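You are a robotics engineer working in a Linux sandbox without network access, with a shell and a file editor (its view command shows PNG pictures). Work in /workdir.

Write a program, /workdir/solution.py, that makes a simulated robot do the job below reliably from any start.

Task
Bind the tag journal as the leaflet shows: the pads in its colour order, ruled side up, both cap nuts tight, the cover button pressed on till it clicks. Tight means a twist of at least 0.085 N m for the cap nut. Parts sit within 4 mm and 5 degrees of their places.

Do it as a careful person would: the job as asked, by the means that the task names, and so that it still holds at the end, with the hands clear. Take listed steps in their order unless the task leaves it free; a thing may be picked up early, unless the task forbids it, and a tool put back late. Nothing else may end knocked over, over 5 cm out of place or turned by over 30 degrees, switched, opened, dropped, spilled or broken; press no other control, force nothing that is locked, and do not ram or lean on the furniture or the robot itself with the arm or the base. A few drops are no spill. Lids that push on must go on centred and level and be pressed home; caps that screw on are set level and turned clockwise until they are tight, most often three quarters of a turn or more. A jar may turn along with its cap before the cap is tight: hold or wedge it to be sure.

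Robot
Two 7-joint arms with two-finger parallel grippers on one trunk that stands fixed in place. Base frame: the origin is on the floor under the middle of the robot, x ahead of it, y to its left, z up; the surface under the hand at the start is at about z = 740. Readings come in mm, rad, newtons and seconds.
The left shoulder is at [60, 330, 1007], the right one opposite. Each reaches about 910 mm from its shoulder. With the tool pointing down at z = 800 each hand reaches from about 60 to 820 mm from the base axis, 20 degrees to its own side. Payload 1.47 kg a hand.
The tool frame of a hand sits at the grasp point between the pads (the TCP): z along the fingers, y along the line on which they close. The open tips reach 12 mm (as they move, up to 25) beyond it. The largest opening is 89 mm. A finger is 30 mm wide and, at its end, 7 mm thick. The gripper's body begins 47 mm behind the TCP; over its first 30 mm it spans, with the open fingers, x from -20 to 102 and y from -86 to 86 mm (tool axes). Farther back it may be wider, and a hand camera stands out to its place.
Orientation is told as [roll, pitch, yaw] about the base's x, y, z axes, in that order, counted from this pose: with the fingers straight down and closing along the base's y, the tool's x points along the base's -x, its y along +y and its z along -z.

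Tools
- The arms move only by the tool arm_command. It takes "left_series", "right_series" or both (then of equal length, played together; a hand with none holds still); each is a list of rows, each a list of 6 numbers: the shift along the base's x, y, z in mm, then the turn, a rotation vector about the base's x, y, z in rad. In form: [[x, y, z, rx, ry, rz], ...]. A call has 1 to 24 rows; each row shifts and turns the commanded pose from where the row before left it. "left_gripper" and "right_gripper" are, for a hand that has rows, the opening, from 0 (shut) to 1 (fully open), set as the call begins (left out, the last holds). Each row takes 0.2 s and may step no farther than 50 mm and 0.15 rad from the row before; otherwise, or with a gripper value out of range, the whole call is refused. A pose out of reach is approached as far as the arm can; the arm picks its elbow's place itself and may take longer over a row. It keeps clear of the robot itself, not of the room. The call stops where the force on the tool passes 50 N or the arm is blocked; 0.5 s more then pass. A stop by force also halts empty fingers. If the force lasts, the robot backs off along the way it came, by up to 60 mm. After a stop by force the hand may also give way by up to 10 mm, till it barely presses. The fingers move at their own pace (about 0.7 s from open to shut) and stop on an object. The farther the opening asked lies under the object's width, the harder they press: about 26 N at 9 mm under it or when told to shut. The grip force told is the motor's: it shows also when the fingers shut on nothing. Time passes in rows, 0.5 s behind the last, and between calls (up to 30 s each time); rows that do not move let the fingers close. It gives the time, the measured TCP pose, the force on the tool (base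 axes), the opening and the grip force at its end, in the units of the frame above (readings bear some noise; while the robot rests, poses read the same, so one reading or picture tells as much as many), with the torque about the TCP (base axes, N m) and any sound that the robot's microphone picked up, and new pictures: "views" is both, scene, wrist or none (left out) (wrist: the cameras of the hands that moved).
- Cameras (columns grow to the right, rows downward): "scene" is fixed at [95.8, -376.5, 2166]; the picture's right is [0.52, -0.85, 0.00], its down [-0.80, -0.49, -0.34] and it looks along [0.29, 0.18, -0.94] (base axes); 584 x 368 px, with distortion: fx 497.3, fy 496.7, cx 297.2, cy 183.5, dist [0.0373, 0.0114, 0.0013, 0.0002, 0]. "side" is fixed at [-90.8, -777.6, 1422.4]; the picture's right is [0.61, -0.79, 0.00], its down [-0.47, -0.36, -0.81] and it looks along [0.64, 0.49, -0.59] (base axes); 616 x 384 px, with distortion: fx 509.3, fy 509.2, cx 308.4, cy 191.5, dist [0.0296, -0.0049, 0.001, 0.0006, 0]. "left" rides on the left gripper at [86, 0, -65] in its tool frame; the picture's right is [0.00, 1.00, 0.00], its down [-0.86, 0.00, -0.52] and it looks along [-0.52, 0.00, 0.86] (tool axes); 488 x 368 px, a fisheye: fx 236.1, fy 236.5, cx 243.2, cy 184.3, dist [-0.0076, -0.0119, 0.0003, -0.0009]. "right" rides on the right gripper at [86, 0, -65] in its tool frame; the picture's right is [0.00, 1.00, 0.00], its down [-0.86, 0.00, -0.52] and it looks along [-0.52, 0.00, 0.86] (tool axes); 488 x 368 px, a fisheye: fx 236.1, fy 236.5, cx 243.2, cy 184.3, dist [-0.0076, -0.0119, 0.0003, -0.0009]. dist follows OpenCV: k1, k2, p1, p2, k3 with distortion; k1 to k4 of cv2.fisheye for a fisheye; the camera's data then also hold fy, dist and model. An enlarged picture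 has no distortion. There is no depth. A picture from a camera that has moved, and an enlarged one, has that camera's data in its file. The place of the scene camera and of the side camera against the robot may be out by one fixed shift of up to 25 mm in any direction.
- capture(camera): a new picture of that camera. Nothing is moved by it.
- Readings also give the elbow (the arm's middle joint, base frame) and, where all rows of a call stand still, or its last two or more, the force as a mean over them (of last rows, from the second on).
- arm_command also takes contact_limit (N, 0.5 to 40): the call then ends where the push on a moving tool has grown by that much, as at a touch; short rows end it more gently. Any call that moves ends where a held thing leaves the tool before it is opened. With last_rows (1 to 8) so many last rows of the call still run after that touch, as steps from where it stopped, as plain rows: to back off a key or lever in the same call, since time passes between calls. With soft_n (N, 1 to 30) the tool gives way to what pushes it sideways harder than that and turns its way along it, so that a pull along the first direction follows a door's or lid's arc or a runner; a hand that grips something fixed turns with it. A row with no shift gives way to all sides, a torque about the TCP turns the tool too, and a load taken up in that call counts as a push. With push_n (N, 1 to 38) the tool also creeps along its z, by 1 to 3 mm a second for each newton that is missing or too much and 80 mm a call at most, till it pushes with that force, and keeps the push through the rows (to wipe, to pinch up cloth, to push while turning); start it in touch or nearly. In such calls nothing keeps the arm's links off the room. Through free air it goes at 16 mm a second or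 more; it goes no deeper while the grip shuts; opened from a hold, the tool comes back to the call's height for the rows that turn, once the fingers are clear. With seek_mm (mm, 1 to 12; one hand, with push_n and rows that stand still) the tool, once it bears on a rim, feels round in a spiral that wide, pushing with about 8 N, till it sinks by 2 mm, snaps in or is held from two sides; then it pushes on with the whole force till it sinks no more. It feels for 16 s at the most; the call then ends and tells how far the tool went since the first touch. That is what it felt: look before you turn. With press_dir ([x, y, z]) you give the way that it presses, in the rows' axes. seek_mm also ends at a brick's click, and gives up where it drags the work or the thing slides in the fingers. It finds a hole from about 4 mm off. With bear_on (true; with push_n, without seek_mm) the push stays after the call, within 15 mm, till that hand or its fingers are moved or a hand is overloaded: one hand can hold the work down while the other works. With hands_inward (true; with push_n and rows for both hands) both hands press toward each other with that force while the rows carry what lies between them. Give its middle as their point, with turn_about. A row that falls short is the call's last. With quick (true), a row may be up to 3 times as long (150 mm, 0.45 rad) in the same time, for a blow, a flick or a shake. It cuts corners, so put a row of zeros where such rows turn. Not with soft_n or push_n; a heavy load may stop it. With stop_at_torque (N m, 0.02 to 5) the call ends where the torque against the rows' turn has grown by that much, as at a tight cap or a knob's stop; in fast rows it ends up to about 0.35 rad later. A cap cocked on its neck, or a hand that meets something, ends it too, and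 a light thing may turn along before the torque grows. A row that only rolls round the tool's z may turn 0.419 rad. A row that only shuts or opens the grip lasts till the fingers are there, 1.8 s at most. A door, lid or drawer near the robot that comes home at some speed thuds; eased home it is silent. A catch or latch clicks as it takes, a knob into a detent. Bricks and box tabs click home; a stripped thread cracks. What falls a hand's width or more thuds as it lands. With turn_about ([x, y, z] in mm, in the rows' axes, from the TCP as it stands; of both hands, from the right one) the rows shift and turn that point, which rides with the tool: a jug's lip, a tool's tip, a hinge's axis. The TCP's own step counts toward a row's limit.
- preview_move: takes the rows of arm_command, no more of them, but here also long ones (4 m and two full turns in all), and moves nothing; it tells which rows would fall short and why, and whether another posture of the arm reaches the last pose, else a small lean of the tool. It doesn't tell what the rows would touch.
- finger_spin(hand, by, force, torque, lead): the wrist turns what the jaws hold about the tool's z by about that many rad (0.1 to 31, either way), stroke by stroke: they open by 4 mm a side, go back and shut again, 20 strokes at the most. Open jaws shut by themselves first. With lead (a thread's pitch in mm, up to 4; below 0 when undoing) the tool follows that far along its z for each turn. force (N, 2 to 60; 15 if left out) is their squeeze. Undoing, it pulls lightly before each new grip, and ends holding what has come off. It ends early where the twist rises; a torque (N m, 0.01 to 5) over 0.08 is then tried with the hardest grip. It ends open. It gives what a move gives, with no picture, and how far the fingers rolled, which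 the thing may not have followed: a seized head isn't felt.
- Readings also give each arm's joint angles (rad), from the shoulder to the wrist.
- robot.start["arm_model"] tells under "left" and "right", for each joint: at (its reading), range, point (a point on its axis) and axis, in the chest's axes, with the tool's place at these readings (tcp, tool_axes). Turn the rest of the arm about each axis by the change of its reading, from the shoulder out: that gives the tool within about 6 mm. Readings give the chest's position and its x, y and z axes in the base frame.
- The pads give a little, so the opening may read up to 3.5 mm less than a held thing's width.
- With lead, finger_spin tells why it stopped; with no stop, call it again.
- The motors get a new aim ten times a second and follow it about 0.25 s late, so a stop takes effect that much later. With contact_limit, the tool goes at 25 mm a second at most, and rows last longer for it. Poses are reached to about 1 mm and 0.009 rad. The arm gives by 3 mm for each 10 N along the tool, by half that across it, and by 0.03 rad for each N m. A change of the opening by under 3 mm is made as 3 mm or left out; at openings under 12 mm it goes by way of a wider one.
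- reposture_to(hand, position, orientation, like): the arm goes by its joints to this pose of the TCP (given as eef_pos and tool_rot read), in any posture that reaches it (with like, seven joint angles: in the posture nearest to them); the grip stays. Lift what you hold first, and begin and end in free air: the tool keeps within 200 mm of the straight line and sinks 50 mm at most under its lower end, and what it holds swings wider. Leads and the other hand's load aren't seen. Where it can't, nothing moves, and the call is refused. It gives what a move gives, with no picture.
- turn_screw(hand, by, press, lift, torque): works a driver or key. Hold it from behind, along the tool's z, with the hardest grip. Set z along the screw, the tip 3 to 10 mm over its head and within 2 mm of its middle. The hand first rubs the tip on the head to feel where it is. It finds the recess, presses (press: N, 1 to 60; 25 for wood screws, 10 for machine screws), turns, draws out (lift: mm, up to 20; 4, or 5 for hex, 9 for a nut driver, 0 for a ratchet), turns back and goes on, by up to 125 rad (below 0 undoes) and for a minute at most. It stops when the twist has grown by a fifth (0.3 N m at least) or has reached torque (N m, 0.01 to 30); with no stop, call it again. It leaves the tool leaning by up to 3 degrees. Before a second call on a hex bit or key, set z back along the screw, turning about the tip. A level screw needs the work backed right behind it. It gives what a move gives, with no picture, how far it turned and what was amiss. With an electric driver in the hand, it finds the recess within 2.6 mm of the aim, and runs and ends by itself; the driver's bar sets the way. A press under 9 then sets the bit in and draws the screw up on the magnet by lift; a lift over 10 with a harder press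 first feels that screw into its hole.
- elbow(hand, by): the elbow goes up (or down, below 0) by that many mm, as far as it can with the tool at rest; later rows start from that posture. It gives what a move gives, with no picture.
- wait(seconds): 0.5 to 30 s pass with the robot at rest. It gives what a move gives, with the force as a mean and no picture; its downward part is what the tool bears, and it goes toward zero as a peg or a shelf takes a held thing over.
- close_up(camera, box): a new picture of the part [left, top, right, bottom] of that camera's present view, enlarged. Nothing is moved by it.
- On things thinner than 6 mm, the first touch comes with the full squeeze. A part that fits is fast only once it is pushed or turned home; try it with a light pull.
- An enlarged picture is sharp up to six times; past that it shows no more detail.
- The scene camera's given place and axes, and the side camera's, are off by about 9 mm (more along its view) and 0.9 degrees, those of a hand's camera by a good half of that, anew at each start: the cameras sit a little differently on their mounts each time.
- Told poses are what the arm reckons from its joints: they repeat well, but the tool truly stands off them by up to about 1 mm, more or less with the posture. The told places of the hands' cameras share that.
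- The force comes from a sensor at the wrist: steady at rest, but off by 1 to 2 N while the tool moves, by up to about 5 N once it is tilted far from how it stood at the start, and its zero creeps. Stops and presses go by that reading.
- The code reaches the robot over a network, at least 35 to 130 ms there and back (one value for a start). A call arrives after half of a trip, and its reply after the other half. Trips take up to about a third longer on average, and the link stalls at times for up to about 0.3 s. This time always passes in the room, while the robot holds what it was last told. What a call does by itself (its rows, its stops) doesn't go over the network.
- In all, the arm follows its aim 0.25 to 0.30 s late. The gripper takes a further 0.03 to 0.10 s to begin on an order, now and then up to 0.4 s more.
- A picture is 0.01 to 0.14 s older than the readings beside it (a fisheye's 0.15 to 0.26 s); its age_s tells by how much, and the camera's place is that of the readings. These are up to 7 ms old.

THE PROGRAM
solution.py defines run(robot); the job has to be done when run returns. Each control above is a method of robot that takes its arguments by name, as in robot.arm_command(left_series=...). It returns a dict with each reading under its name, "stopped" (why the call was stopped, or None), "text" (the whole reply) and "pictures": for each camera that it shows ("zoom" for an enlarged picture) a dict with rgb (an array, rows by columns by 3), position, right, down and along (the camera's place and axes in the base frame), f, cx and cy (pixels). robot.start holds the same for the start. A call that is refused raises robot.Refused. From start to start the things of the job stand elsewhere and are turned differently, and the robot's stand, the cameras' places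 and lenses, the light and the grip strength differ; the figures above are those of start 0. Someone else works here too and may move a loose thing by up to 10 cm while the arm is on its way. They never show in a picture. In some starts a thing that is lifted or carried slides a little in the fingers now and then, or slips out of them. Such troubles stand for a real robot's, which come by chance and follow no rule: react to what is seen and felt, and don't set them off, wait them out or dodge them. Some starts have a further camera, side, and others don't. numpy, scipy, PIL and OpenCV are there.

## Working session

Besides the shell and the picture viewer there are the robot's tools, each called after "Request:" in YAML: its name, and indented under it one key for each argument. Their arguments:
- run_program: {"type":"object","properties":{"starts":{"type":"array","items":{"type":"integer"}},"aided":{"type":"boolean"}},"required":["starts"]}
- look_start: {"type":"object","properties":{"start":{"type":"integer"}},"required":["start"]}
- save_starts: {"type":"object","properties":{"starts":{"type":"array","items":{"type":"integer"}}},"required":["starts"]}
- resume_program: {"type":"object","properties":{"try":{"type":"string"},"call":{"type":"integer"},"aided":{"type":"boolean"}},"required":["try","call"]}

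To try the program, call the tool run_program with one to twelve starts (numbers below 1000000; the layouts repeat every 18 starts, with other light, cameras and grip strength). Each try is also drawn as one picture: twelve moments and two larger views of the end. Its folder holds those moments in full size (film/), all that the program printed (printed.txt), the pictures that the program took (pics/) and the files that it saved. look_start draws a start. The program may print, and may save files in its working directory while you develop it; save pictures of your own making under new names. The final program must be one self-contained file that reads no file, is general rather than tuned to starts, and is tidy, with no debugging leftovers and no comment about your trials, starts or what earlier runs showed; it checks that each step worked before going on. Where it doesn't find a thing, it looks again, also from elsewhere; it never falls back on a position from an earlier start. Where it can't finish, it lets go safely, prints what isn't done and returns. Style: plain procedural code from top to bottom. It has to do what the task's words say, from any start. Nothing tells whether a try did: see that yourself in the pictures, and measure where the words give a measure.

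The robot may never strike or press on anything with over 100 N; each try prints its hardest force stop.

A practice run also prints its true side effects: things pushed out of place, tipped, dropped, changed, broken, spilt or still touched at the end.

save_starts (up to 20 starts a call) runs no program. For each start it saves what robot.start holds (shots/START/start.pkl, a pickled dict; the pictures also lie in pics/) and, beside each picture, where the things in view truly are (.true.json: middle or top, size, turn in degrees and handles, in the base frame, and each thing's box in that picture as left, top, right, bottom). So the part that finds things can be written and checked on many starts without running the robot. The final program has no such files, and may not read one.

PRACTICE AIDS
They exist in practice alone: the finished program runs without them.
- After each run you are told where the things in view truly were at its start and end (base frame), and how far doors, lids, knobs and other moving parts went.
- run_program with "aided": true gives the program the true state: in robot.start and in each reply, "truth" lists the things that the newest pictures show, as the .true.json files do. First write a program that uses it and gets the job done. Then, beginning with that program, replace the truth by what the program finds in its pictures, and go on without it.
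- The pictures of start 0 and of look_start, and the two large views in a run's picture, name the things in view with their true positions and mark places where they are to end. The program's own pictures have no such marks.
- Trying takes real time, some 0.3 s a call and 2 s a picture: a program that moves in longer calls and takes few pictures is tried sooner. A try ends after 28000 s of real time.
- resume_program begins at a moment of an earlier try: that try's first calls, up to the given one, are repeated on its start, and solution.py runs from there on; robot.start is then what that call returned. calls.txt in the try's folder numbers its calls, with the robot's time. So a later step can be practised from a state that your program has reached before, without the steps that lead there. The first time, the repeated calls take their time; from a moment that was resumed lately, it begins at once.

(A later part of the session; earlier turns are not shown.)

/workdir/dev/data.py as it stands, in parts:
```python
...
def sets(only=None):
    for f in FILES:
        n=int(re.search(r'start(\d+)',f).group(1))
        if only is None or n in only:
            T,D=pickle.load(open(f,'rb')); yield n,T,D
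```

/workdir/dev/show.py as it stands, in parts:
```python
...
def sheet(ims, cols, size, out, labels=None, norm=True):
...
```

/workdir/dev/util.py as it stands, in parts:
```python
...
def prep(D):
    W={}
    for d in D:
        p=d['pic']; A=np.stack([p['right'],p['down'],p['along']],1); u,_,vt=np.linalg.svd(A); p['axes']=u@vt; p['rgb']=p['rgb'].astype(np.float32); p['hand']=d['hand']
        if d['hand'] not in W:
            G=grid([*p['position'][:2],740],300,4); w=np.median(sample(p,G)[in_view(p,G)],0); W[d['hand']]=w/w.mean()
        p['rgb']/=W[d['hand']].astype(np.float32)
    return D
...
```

```bash
cd /workdir; cat dev/e4.py; cat dev/e7.py; cat dev/e8.py; cat dev/util.py dev/data.py dev/show.py
```

```text
def u(a): return np.array([np.cos(a), np.sin(a), 0])
def thread(H, posts, top, thick, lead):
    mid = posts.mean(0); d = posts[1] - posts[0]; head = np.arctan2(d[1], d[0]) - np.pi/2
    w = S[H + "_width"]
    z = mid[2] + 4 + tip(w) - 1
    go(H, np.r_[AIM[H][:2], 860, AIM[H][3:]], np.r_[(mid - lead * u(head))[:2], 860, head, 0, 0], np.r_[(mid - lead * u(head))[:2], z, head, 0, 0])
    t = told(H); P = t[:3] + lead * u(t[3]) + [0, 0, -tip(w) + thick]
    hs = holes(zoom_on(H, P, 34), P, 26)
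    t = told(H); loc = (hs - t[:3]) @ frame(t[3:]); print("in hand", loc.round(2).tolist())
    for i in range(5):
        t = told(H); hs = t[:3] + loc @ frame(t[3:]).T
        e = mid - hs.mean(0); dd = hs[1] - hs[0]; a = wrap(np.arctan2(d[1], d[0]) - np.arctan2(dd[1], dd[0]))
        print("  e", e.round(2), round(a, 4))
        if np.hypot(*e[:2]) < 0.35 and abs(a) < 0.012: break
        g = t.copy(); g[3] += a; g[:2] = (mid - frame(g[3:]) @ loc.mean(0))[:2]
        go(H, g, quiet=True)
    g = AIM[H].copy(); g[2] -= hs[:, 2].mean() - top + 2
    r = go(H, g, step=5, contact_limit=5, still=0)
    t = told(H); print("holes z", (t[:3] + loc @ frame(t[3:]).T)[:, 2], "want", top)
    go(H, AIM[H] + [0, 0, 0.5, 0, 0, 0], quiet=True)
    go(H, AIM[H], grip=w + 10)
    go(H, np.r_[AIM[H][:2], 860, AIM[H][3:]])
def run(robot):
    init(robot); T = robot.start["truth"]
    np.set_printoptions(suppress=True, linewidth=200)
    H = "right"
    note(robot.reposture_to(hand="left", position=[400, 550, 1000], orientation=[0, 0, np.pi], like=[-0.4, 0, 0, 2, 0, 1.2, 0])); sync("left")
    note(robot.reposture_to(hand="right", position=[520, -330, 1000], orientation=[0, 0, np.pi], like=[0, 0, 0, 2, 0, 1.2, 0])); sync(H)
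    pads = [t for t in T if t["name"] in ("paper pad", "cover board")]
    def hp(t):
        a = np.radians(t["yaw"] + 90); return np.r_[t["centre"][:2], 760 if t["name"] == "paper pad" else 757] + 62 * u(a), a
    calibrate(H, hp(pads[5])[0])
    b = [t for t in T if t["name"] == "back board"][0]
    posts = []
    for s in (-1, 1):
        P = np.array([b["centre"][0] + 62, b["centre"][1] + 18 * s, 813.0])
        go(H, np.r_[AIM[H][:2], 900, AIM[H][3:]], view_pose(P, 110, 0, 0.2, 0.34))
        pic = zoom_on(H, P, 12)
        G = plan_grid(P, 8, 0.2); sc = ring_score(sample(pic, G), 13); P = G[np.unravel_index(sc.argmax(), sc.shape)]
        c, r, q = rim(pic, P, 2.6, 0.5); print("post", c, r, q); posts.append(c + [0, 0, 2])
    posts = np.array(posts); print("posts", posts.tolist(), np.linalg.norm(posts[0] - posts[1]))
    top = 756
    for t in pads:
        P, a = hp(t); thick = 6 if t["name"] == "paper pad" else 3; W = 56 if thick == 6 else 58
        v = view_pose(P, 130, a, 0, 0.3)
        go(H, np.r_[AIM[H][:2], 860, AIM[H][3:]], np.r_[v[:2], 860, v[3:]], v, grip=W + 14)
        hs = holes(zoom_on(H, P, 34), P, 26); d = hs[1] - hs[0]; a = np.arctan2(d[1], d[0]) - np.pi/2
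        print("pad", hs.mean(0), a)
        c = hs.mean(0) - 58 * u(a)
        go(H, np.r_[c[:2], 800, a, 0, 0], np.r_[c[:2], 754 + tip(W) - 0.5, a, 0, 0], step=15)
        go(H, AIM[H], grip=W - 9)
        top += thick
        thread(H, posts, top, thick, 58)
    t = [t for t in T if t["name"] == "binding strip"][0]; a = np.radians(t["yaw"] + 90); P = np.r_[t["centre"][:2], 759.0]
    v = view_pose(P, 130, a, 0, 0.3)
    go(H, np.r_[AIM[H][:2], 860, AIM[H][3:]], np.r_[v[:2], 860, v[3:]], v, grip=72)
    hs = holes(zoom_on(H, P, 34), P, 26); d = hs[1] - hs[0]; a = np.arctan2(d[1], d[0]) - np.pi/2
    print("strip", hs.mean(0), a)
    c = hs.mean(0) - 4 * u(a)
    go(H, np.r_[c[:2], 800, a, 0, 0], np.r_[c[:2], 754 + tip(58) + 1, a, 0, 0], step=15)
    go(H, AIM[H], grip=49)
    thread(H, posts, top + 5, 5, 4)
    for P in (posts.mean(0), posts.mean(0) - [100, 0, 15]):
        go(H, view_pose(P, 140, 0, 0, 0.3)); zoom_on(H, P, 34)
    for P in (posts.mean(0), posts.mean(0) - [100, 0, 15]):
        go(H, view_pose(P, 160, 0, 0, -0.3)); zoom_on(H, P, 34)
    robot.capture(camera="side")
def say(r): print("   >>", [l for l in r["text"].split("\n") if not l.startswith(("left_", "right_e", "right_tool", "right_j", "chest", "right joints"))])
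def circle(pic, P, r, half, res=0.2, slack=0.6):
    G = plan_grid(P, half, res); sc = ring_score(sample(pic, G), r / res); P = G[np.unravel_index(sc.argmax(), sc.shape)]
    c, r, q = rim(pic, P, r, slack); print("circle", c, r, q, sc.max()); return c
def run(robot):
    init(robot)
    np.set_printoptions(suppress=True, linewidth=200)
    H = "right"; CAL[H] = np.array([1.141, 8.3409, 3.6389, -0.0021, -0.0108, 0.003])
    def up(z=870): go(H, np.r_[AIM[H][:2], z, AIM[H][3:]], quiet=True)
    posts = []
    for y in (-218, -182):
        P = np.array([626.3, y, 813.0]); up(); go(H, view_pose(P, 110, 0, 0.2, 0.34), still=0)
        for i in range(3):
            c = circle(zoom_on(H, P, 12), P, 2.6, 8); note(robot.wait(seconds=0.5))
        posts.append(c)
    P = np.array([525, -200, 804.0]); go(H, view_pose(P, 110, 0, 0.0, 0.54), still=3); stud = circle(zoom_on(H, P, 16), P, 2.3, 12)
    for post, N, off in zip(posts, ([701, -306, 749.0], [717, -122, 749.0]), (0, 1.0)):
        N = np.array(N); up(); v = view_pose(N, 120, 0, 0.2, 0.34); go(H, np.r_[v[:2], 870, v[3:]], v, grip=34, still=3)
        c = circle(zoom_on(H, N, 16), N, 6.9, 12)
        go(H, np.r_[c[:2], 800, 0, 0, 0], np.r_[c[:2], 743.5 + 25.2, 0, 0, 0], step=15)
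        go(H, AIM[H], grip=5); zoom_on(H, told(H)[:3] - [0, 0, 20], 20)
        up(); go(H, np.r_[post[0] + off, post[1], 870, 0, 0, 0], np.r_[post[0] + off, post[1], 815 + 3 + 3.5 + 25.2, 0, 0, 0], still=3)
        zoom_on(H, told(H)[:3] - [0, 0, 20], 20)
        r = go(H, AIM[H] - [0, 0, 12, 0, 0, 0], step=2, contact_limit=3, still=0); say(r)
        print("nut bottom", told(H)[2] - 28.7)
        zoom_on(H, told(H)[:3] - [0, 0, 20], 20)
        for i in range(4):
            r = note(robot.finger_spin(hand=H, by=12, force=15, torque=0.12, lead=0.8)); say(r); print(told(H)); sync(H)
            zoom_on(H, told(H)[:3] - [0, 0, 20], 20)
            if r["stopped"]: break
        up()
        go(H, np.r_[AIM[H][:3], 0, 0, 0])
    N = np.array([729, -261, 747.0]); up(); v = view_pose(N, 120, -0.8, 0.2, 0.34); go(H, np.r_[v[:2], 870, v[3:]], v, grip=42, still=3)
    c = circle(zoom_on(H, N, 20), N, 11, 16, 0.3)
    go(H, np.r_[c[:2], 800, -1.3, 0, 0], np.r_[c[:2], 742.5 + 25.2, -1.3, 0, 0], step=15)
    go(H, AIM[H], grip=12); zoom_on(H, told(H)[:3] - [0, 0, 20], 20)
    up(); go(H, np.r_[stud[:2], 870, 0, 0, 0], np.r_[stud[:2], 806 + 3 + 2.5 + 25.2, 0, 0, 0], still=3)
    zoom_on(H, told(H)[:3] - [0, 0, 20], 20)
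    r = go(H, AIM[H] - [0, 0, 12, 0, 0, 0], step=2, contact_limit=3, still=0); say(r); print("button bottom", told(H)[2] - 27.7)
    for n in (6, 12, 18, 25):
        r = note(robot.arm_command(right_series=[[0.0] * 6] * 6, push_n=n)); say(r); print("button bottom", told(H)[2] - 27.7); sync(H)
    zoom_on(H, told(H)[:3] - [0, 0, 20], 20)
    go(H, AIM[H], grip=40); up()
    P = np.array([570, -200, 807.0]); go(H, view_pose(P, 170, 0, 0, 0), still=3); zoom_on(H, P, 80)
    robot.close_up(camera="side", box=[200, 100, 400, 230])
def campose(P, height, heading, tilt):
    R = frame([heading, tilt, 0])
    return np.r_[np.array([P[0], P[1], height]) - R @ CAM, heading, tilt, 0]
def reach(hand, g):
    sh = np.array([60, 330 if hand == "left" else -330, 1007.0]); z = frame(g[3:])[:, 2]
    Q = g[:3] - 247 * z - sh; a = Q @ z
    return np.hypot(a, np.linalg.norm(Q - a * z) - 76)
def raw(hand, box=None):
    p = R_.capture(camera=hand)["pictures"][hand] if box is None else R_.close_up(camera=hand, box=box)["pictures"]["zoom"]
    return dict(p, cx=p["cx"] - 0.5, cy=p["cy"] - 0.5)
def box_on(hand, P, size):
    v = virt(hand); half = min(184, max(30, int(236 * size / np.linalg.norm(P - v["position"]))))
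    u, w = project(v, P); u = min(max(u, half), 488 - half); w = min(max(w, half), 368 - half)
    return [int(u - half), int(w - half), int(u + half), int(w + half)]
def run(robot):
    init(robot); T = robot.start["truth"]; D = []
    PARK = {"left": np.array([380, 540, 1020, 0, 0, 0.]), "right": np.array([380, -540, 1020, 0, 0, 0.])}
    for H in PARK:
        note(robot.reposture_to(hand=H, position=PARK[H][:3].tolist(), orientation=[0, 0, np.pi], like=[-0.5, -0.3, 0, 2.3, 0, 1.2, -0.5])); sync(H)
    seen = {}
    def upd(r):
        for t in r.get("truth", []): seen[(t["name"], tuple(t["centre"]))] = t
    upd(robot.start)
    def shot(H, tag, g, P=None, size=0, t=None):
        z = max(AIM[H][2], g[2], 880)
        go(H, np.r_[AIM[H][:2], z, AIM[H][3:]], np.r_[g[:2], z, g[3:]], g, still=4, quiet=True)
        if P is None:
            r = robot.capture(camera=H); upd(r); p = r["pictures"][H]; p = dict(p, cx=p["cx"] - 0.5, cy=p["cy"] - 0.5)
        else: p = raw(H, box_on(H, P, size))
        D.append(dict(hand=H, tag=tag, pic=p, told=told(H), thing=t))
    b = [t for t in T if t["name"] == "back board"][0]
    for H, ys in (("left", [150]), ("right", [-550, -200])):
        for y in ys:
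            shot(H, "survey", campose([520, y], 1100, 0, 0.15)); shot(H, "survey", campose([700, y], 1100, 0, 0.6))
        if H == "right": shot(H, "leaflet", campose([680, b["centre"][1]], 1060, 0, 1.05))
        go(H, PARK[H], quiet=True)
    T = list(seen.values())
    for H in ("left", "right"):
        sh = np.array([60, 330 if H == "left" else -330])
        pads = [t for t in T if t["name"] == "paper pad"]
        t = min(pads, key=lambda t: abs(np.linalg.norm(t["centre"][:2] - sh) - 500) + 0.5 * abs(t["centre"][1] - sh[1]))
        P = np.r_[t["centre"][:2], 760.]; a = np.radians(t["yaw"] + 90)
        for h, z in ((0, 950), (1.57, 950), (-1.57, 950), (0, 1040)):
            shot(H, "cal", campose(P, z, a + h, 0.3), P, 88, t)
        for t in T:
            P = np.r_[t["centre"][:2], float(t["foot_top_z"][1])]
            if t["name"] == "back board": P[2] = 756
            near = min(("left", "right"), key=lambda h: np.hypot(P[0] - 60, P[1] - (330 if h == "left" else -330)) + (40 if h == "left" else 0))
            if near != H or t["name"] not in ("cover board", "back board", "binding strip", "cap nut", "cover button", "paper pad"): continue
            if t["name"] == "paper pad" and t is not pads[0] and t is not pads[4]: continue
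            small = t["name"] in ("cap nut", "cover button")
            a = np.arctan2(P[1] - sh[1], P[0] - 60) if small else np.radians(t["yaw"] + 90)
            for tilt in (0.3, 0.5, 0.7, 0.9):
                g = campose(P, (900 if small or t["name"] == "binding strip" else 950) + 20 * (tilt > 0.4), a, tilt)
                if reach(H, g) < 630: break
            shot(H, t["name"], g, P, 42 if small or t["name"] == "binding strip" else 88, t)
            if small:
                g = g - np.r_[50 * np.cos(a), 50 * np.sin(a), 0, 0, 0, 0]; g[4] += 0.15
                shot(H, t["name"] + "2", g, P, 30, t)
        go(H, np.r_[AIM[H][:2], 950, AIM[H][3:]], PARK[H], quiet=True)
    pickle.dump((T, D), open("data.pkl", "wb"))
from data import *
import vis
from vis import *
np.set_printoptions(suppress=True, linewidth=220, precision=2)
def prep(D):
    W={}
    for d in D:
        p=d['pic']; A=np.stack([p['right'],p['down'],p['along']],1); u,_,vt=np.linalg.svd(A); p['axes']=u@vt; p['rgb']=p['rgb'].astype(np.float32); p['hand']=d['hand']
        if d['hand'] not in W:
            G=grid([*p['position'][:2],740],300,4); w=np.median(sample(p,G)[in_view(p,G)],0); W[d['hand']]=w/w.mean()
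        p['rgb']/=W[d['hand']].astype(np.float32)
    return D
def near(T,P):
    t=min([t for t in T],key=lambda t:np.hypot(*(np.array(t['centre'][:2])-P[:2])))
    return t['name'],np.hypot(*(np.array(t['centre'][:2])-P[:2])),t
from show import sheet
def draw(p,line,pose,ag=None,gain=None):
    im=p['rgb']*(gain or 125/np.median(p['rgb'])); im=np.clip(im,0,255).astype(np.uint8).copy()
    for k,(u,v) in enumerate(project(p,place(pose,line[:,:3]))):
        cv2.circle(im,(int(round(u*8)),int(round(v*8))),8,(0,255,0) if ag is None or ag[k] else (255,0,0),-1,cv2.LINE_AA,3)
    return im
import pickle,glob,re,numpy as np
FILES=sorted(glob.glob('/workdir/runs/01[123]_start*/data.pkl'),key=lambda f:int(re.search(r'start(\d+)',f).group(1)))
def sets(only=None):
    for f in FILES:
        n=int(re.search(r'start(\d+)',f).group(1))
        if only is None or n in only:
            T,D=pickle.load(open(f,'rb')); yield n,T,D
import sys, pickle, numpy as np, cv2
from PIL import Image
def sheet(ims, cols, size, out, labels=None, norm=True):
    T=[]
    for k,i in enumerate(ims):
        i = np.asarray(i, np.float32)
        if i.ndim==2: i=np.dstack([i]*3)
        if norm: i = i * (125/max(np.median(i),1))
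        h = int(size*i.shape[0]/i.shape[1]); i = cv2.resize(np.clip(i,0,255).astype(np.uint8),(size,h),interpolation=cv2.INTER_AREA)
        if labels: cv2.putText(i,str(labels[k]),(2,12),cv2.FONT_HERSHEY_SIMPLEX,0.4,(255,255,0),1)
        T.append(i)
    H=max(t.shape[0] for t in T); M=np.zeros((H*((len(T)+cols-1)//cols),size*cols,3),np.uint8)
    for k,t in enumerate(T): M[k//cols*H:k//cols*H+t.shape[0],k%cols*size:(k%cols+1)*size]=t
    Image.fromarray(M).save(out)
```

View /workdir/start0/pics/000_scene.png

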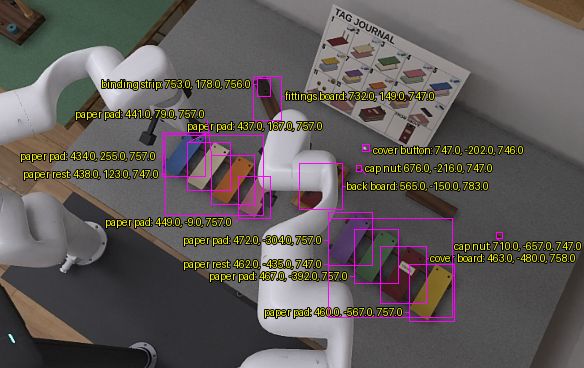

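```bash
cd /workdir; cat dev/t7.py dev/t10.py dev/t11.py dev/t12.py; ls runs | tail -50; nproc; python3 -c "
import pickle
for n in range(18):
    import json,glob
    T={}
    for f in glob.glob(f'shots/{n}/pics/*.true.json'):
        d=json.load(open(f))
        print(n, type(d), (d[:1] if isinstance(d,list) else list(d.keys())))
        break
    break
"
```

```text
from util import *
import time
G={};B={};rank={}
for n,T,D in sets():
    prep(D); t0=time.time()
    q,s5=find_leaflet(D[5]['pic']); l=read(D[6]['pic'],q); PAD=l-0.75*l.mean(1,keepdims=True)+0.15
    lf=[t for t in T if t['name']=='leaflet'][0]; LP=np.r_[lf['centre'],np.radians(lf['yaw']+90),0,0]
    want=[('pad',PAD[k],[T[k]]) for k in range(7)]+[('cover',RED,[t for t in T if t['name'] in('cover board','back board')]),('strip',BLACK,[t for t in T if t['name']=='binding strip']),('nut',BRASS,[t for t in T if t['name']=='cap nut']),('button',None,[t for t in T if t['name']=='cover button'])]
    for kind,col,ts in want:
        hit={}
        for d in D:
            if d['tag']!='survey': continue
            p=d['pic']
            for s,q in candidates(p,kind,col,[*p['position'][:2],756 if kind in HOLES else 748],260):
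                l=local(LP,q[:3])
                if l[0]>-105 and abs(l[1])<215 or not(300<q[0]<930 and -780<q[1]<380): continue
                nm,dist,t=near(ts,q)
                if dist<28: hit.setdefault(ts.index(t),[]).append((s,dist,abs(wrap(2*(q[3]-np.radians(t['yaw']+90)))/2)))
                else: B.setdefault(kind,[]).append((round(s,2),n,near(T,q)[0],round(near(T,q)[1]),q[[0,1]]))
        for i,t in enumerate(ts):
            if i not in hit: print('MISS',n,kind,t['centre'])
            else: G.setdefault(kind,[]).append(max(hit[i]))
print(time.time()-t0)
for k in G: print(k,np.percentile(G[k],[0,5,50,95,100],axis=0).T, 'false',len(B.get(k,[])))
for k in B:
    for b in sorted(B[k],key=lambda b:-b[0])[:8]: print(k,b)
from util import *
import time,pickle
CAL={}
line=outline('pad'); O=[]; HG=[]
for n,T,D in sets():
    prep(D); t0=time.time()
    q,s5=find_leaflet(D[5]['pic']); l=read(D[6]['pic'],q); PAD=l-0.75*l.mean(1,keepdims=True)+0.15
    for H in('left','right'):
        cal=[d for d in D if d['tag']=='cal' and d['hand']==H]; t=cal[0]['thing']; k=T.index(t); a=np.radians(t['yaw']+90)
        pics=[d['pic'] for d in cal]
        s,q=max(candidates(pics[0],'pad',PAD[k],[*t['centre'][:2],758],130),key=lambda c:c[0])
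        q[2]=760
        q,ag,e=fit(pics,line,q,[10,10,.3,.05,.01,.01],6,18,[5,5,5,.01,.01,.01])
        CAL[n,H]=e
        O.append(np.r_[q[:3]-np.r_[t['centre'][:2],760],(q[3:]-[a,0,0])*1000,ag.mean(1),e[:3],e[3:]*1000,fit.grow])
        g=fit.gaps.reshape(4,-1)[:,-48:]; N=line[-48:,3:5]
        HG.append([np.linalg.lstsq(np.c_[N[i:i+24],np.ones(24)],np.clip(np.median(g[:,i:i+24],0),-1,1),rcond=None)[0] for i in (0,24)])
        if n==0: print(np.median(g,0))
print(np.percentile(O,[0,10,50,90,100],axis=0)); print(np.median(HG,0))
pickle.dump(CAL,open('../tmp/CAL.pkl','wb'))
from util import *
import time,pickle
CAL=pickle.load(open('../tmp/CAL.pkl','rb'))
O={};HG={};ims=[]
for n,T,D in sets():
    prep(D)
    q,s5=find_leaflet(D[5]['pic']); l=read(D[6]['pic'],q); PAD=l-0.75*l.mean(1,keepdims=True)+0.15
    for d in D:
        kind={'paper pad':'pad','cover board':'cover','binding strip':'strip','back board':'cover'}.get(d['tag'])
        if not kind: continue
        t=d['thing']; a=np.radians(t['yaw']+90); p=remounted(d['pic'],CAL[n,d['hand']]); line=outline(kind)
        col=PAD[T.index(t)] if kind=='pad' else RED if kind=='cover' else BLACK
        cs=candidates(p,kind,col,[*t['centre'][:2],758],130 if kind!='strip' else 60)
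        s,q=max(cs,key=lambda c:c[0])
        res=[fit([p],line,q+[0,0,0,f,0,0],[5,5,10,.1,.1,.1],SIZES[kind][2],8 if kind!='strip' else 4) for f in (np.pi,0)]
        q,ag,_=res[1]
        O.setdefault(d['tag'],[]).append(np.r_[s,q[:3]-np.r_[t['centre'][:2],0],(q[3:]-[a,0,0])*1000,ag[0,:-48].mean(),ag[0,-48:].mean(),res[0][1][0,-48:].mean(),fit.grow])
        g=fit.gaps[-48:]; N=line[-48:,3:5]
        HG.setdefault(d['tag'],[]).append([np.linalg.lstsq(np.c_[N[i:i+24],np.ones(24)],np.clip(g[i:i+24],-1.5,1.5),rcond=None)[0] for i in (0,24)])
        if ag.mean()<0.85 and d['tag']!='back board' or n<2 and d['tag']=='back board': ims.append(draw(p,line,q,ag[0]))
for k in O: print(k); print(np.percentile(O[k],[0,10,50,90,100],axis=0)); print(np.median(HG[k],0))
print(len(ims)); sheet(ims[:10],5,350,'../tmp/m.png',norm=False)
from util import *
import time,pickle
CAL=pickle.load(open('../tmp/CAL.pkl','rb'))
ims=[];lab=[];cov=[]
for n,T,D in sets():
    prep(D)
    for d in D:
        t=d['thing']
        if d['tag']=='cover board':
            a=np.radians(t['yaw']+90); p=remounted(d['pic'],CAL[n,d['hand']]); line=outline('cover')[:-48]
            q,ag,_=fit([p],line,np.r_[t['centre'][:2],758,a,0,0],[5,5,1,.1,.01,.01],4,5)
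            im=sample(p,place(q,grid([62,0,0],32,0.1)[170:-170])); cov.append(im/np.median(im)*50)
        if d['tag'] in('cap nut','cover button'):
            p=remounted(d['pic'],CAL[n,d['hand']]); P=np.r_[t['centre'][:2],t['centre'][2]+3]
            ims.append(sample(p,grid(P,16,0.25)[::-1,::-1])); lab.append(f'{n} {np.hypot(*(P-p["position"])[:2]):.0f}')
order=sorted(range(len(ims)),key=lambda k:ims[k][50:80,50:80,2].mean()/ims[k][50:80,50:80,0].mean()>0.7)
sheet([ims[k] for k in order],14,129,'../tmp/m.png',[lab[k] for k in order])
m=np.mean(cov,0); 
for y in(140,500): cv2.circle(m,(y,150),32,(0,255,0),1)
sheet([m*2,cov[0]*2],2,641,'../tmp/m2.png',norm=False)
002_start0
003_start0
004_start0
005_start0
006_start3
007_start3
008_start3
009_start3
010_start3
011_start12
011_start7
012_start0
012_start1
012_start10
012_start11
012_start13
012_start2
012_start3
012_start4
012_start5
012_start6
012_start8
012_start9
013_start103
013_start14
013_start15
013_start16
013_start17
013_start25
013_start30
013_start33
013_start50
013_start68
013_start77
013_start94
014_start12
2
0 <class 'dict'> ['time_s', 'things']
```

```bash
cd /workdir/dev; cat > t13.py <<'E'
from util import *
import json,glob
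for n,T,D in sets([3]):
    prep(D)
    sheet([d['pic']['rgb'] for d in D[:7]],4,488,'../tmp/m.png')
from PIL import Image, ImageDraw
im=Image.new('RGB',(6*330,3*420),'white'); dr=ImageDraw.Draw(im)
for n,T,D in sets(range(18)):
    ox,oy=(n%6)*330,(n//6)*420
    def px(p): return (ox+ (420-p[1])*0.27, oy+ 30+(1050-p[0])*0.27*1.0)
    dr.text((ox+5,oy+5),str(n),fill='red')
    for t in T:
        a=np.radians(t['yaw']); c=np.array(t['centre'][:2]); s=t['size']
        R=np.array([[np.cos(a),-np.sin(a)],[np.sin(a),np.cos(a)]])
        P=[px(c+R@[i*s[0]/2,j*s[1]/2]) for i,j in((1,1),(1,-1),(-1,-1),(-1,1))]
        col={'paper pad':'blue','cap nut':'orange','cover button':'green','binding strip':'black','cover board':'red','back board':'red'}.get(t['name'],'grey')
        dr.polygon(P,outline=col)
    for sy in(330,-330):
        x,y=px([60,sy]); r=716*.27; dr.arc([x-r,y-r,x+r,y+r],200,340,fill='lightgreen')
    if n==0: print([ (t['name'],t['size'],t['centre'],t['yaw']) for t in T])
im.save('../tmp/m2.png')
E
python3 t13.py
```

```text
[('paper pad', [56.0, 147.0, 6.0], [437.0, 167.0, 757.0], -89.0), ('paper pad', [56.0, 147.0, 6.0], [467.0, -392.0, 757.0], -92.0), ('paper pad', [56.0, 147.0, 6.0], [449.0, -9.0, 757.0], -86.0), ('paper pad', [56.0, 147.0, 6.0], [434.0, 255.0, 757.0], -89.0), ('paper pad', [56.0, 147.0, 6.0], [460.0, -567.0, 757.0], -92.0), ('paper pad', [56.0, 147.0, 6.0], [472.0, -304.0, 757.0], -91.0), ('paper pad', [56.0, 147.0, 6.0], [441.0, 79.0, 757.0], -89.0), ('cover board', [58.0, 150.0, 8.0], [463.0, -480.0, 758.0], -92.0), ('binding strip', [58.0, 24.0, 5.0], [753.0, 178.0, 756.0], -126.0), ('cap nut', [14.0, 14.0, 14.0], [676.0, -216.0, 747.0], -22.0), ('cap nut', [14.0, 14.0, 14.0], [710.0, -657.0, 747.0], 145.0), ('cover button', [22.0, 22.0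, 12.0], [747.0, -202.0, 746.0], -111.0), ('paper rest', [340.0, 102.0, 14.0], [438.0, 123.0, 747.0], -88.0), ('back board', [58.0, 150.0, 63.0], [565.0, -150.0, 783.0], -90.0), ('fittings board', [150.0, 44.0, 14.0], [732.0, 149.0, 747.0], -126.0), ('paper rest', [340.0, 102.0, 14.0], [462.0, -435.0, 747.0], -92.0), ('fittings board', [150.0, 44.0, 6.0], [697.0, -450.0, 743.0], -90.0), ('leaflet', [420.0, 193.0, 265.0], [907.0, -148.0, 873.0], -90.0)]
```

View /workdir/tmp/m.png

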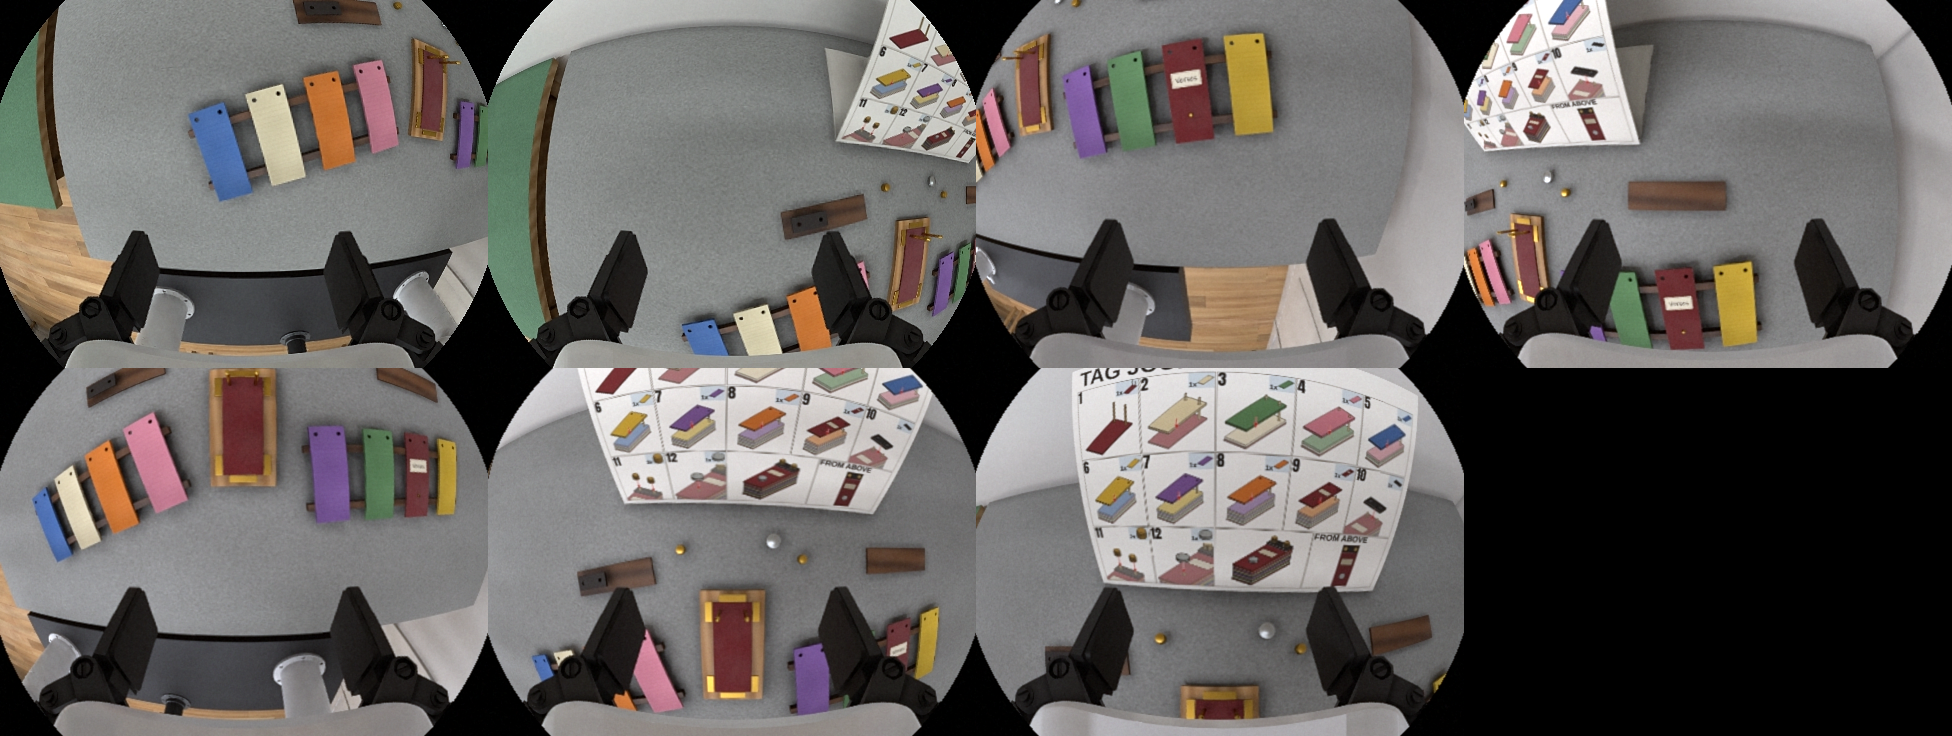

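View /workdir/tmp/m2.png

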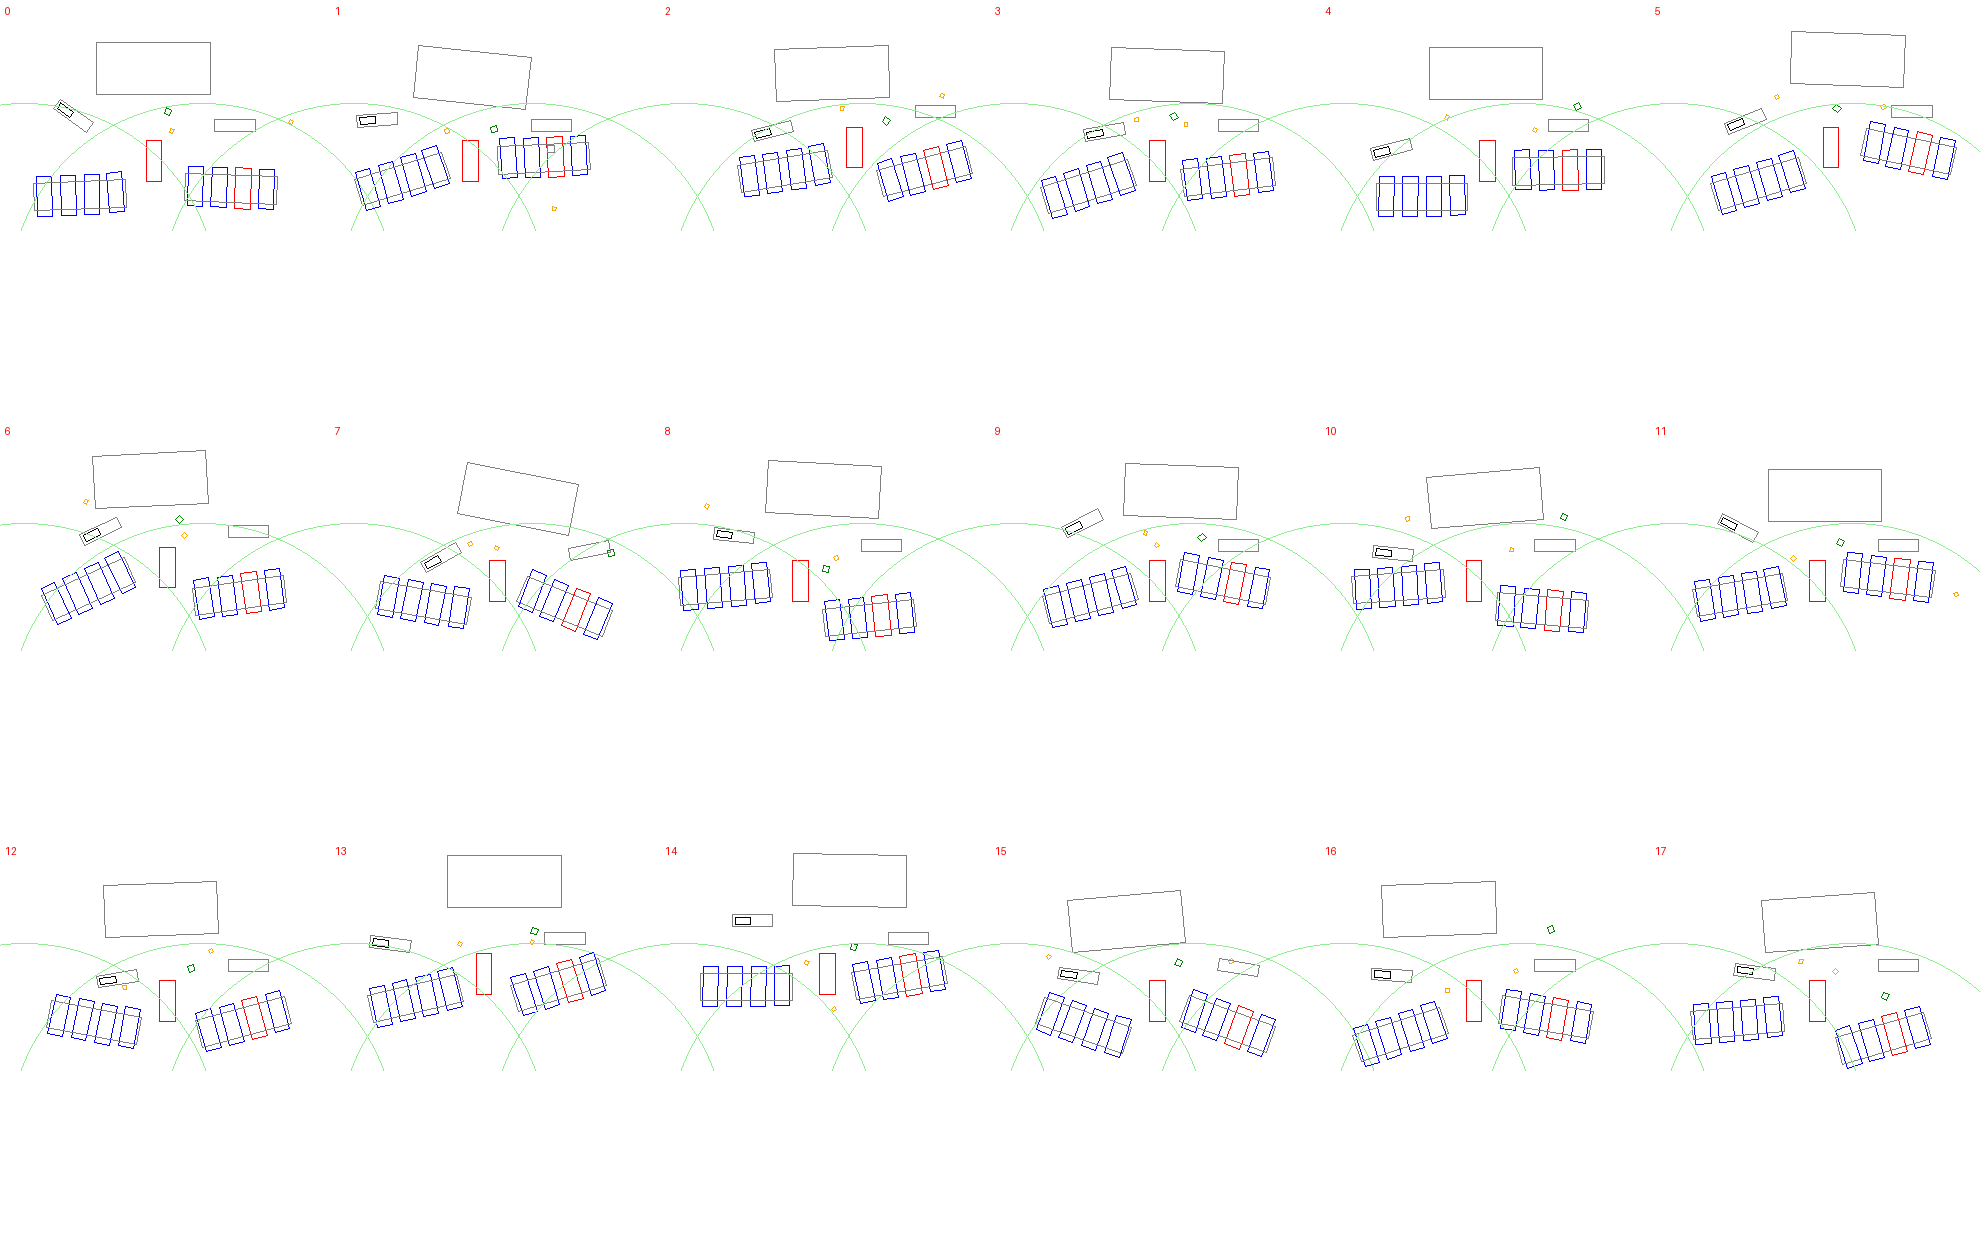

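```bash
cd /workdir/dev; ls ../runs/014_start12/ ../runs/014_start12/pics | head -40; cat > t14.py <<'E'
from util import *
ims=[];lab=[]
for n,T,D in sets([12,30,7,25,15,3]):
    prep(D)
    for d in D:
        if d['tag'] in('cap nut','cap nut2') and n in(12,30,15) or d['tag'] in('cover button','cover button2') and n in (7,25,3):
            ims.append(d['pic']['rgb']); lab.append(f"{n} {d['tag']} {d['thing']['centre']} {d['thing']['yaw']}")
    if n==12: print([t for t in T if t['name'] in('cap nut','fittings board')])
sheet(ims,6,320,'../tmp/m.png',lab)
import glob
from PIL import Image
fs=sorted(glob.glob('../runs/014_start12/pics/*.png')); sheet([np.array(Image.open(f).convert('RGB')) for f in fs],5,380,'../tmp/m2.png',[f[-14:] for f in fs])
E
python3 t14.py
```

```text
../runs/014_start12/:
calls.txt
data.pkl
film
film.png
pics
printed.txt
solution.py

../runs/014_start12/pics:
000_left.json
000_left.png
000_right.json
000_right.png
000_scene.json
000_scene.png
000_side.json
000_side.png
008_zoom.json
008_zoom.png
011_zoom.json
011_zoom.png
013_zoom.json
013_zoom.png
016_zoom.json
016_zoom.png
023_zoom.json
023_zoom.png
034_zoom.json
034_zoom.png
044_zoom.json
044_zoom.png
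[{'name': 'cap nut', 'centre': [615.0, -42.0, 747.0], 'size': [14.0, 14.0, 14.0], 'yaw': 95.0, 'tilt': 90, 'foot_top_z': [738.0, 755.0]}, {'name': 'cap nut', 'centre': [750.0, -361.0, 747.0], 'size': [14.0, 14.0, 14.0], 'yaw': -62.0, 'tilt': 0, 'foot_top_z': [740.0, 754.0]}, {'name': 'fittings board', 'centre': [647.0, -15.0, 747.0], 'size': [150.0, 44.0, 14.0], 'yaw': -81.0, 'tilt': 0, 'foot_top_z': [740.0, 754.0]}, {'name': 'fittings board', 'centre': [697.0, -500.0, 743.0], 'size': [150.0, 44.0, 6.0], 'yaw': -90.0, 'tilt': 0, 'foot_top_z': [740.0, 746.0]}]
```

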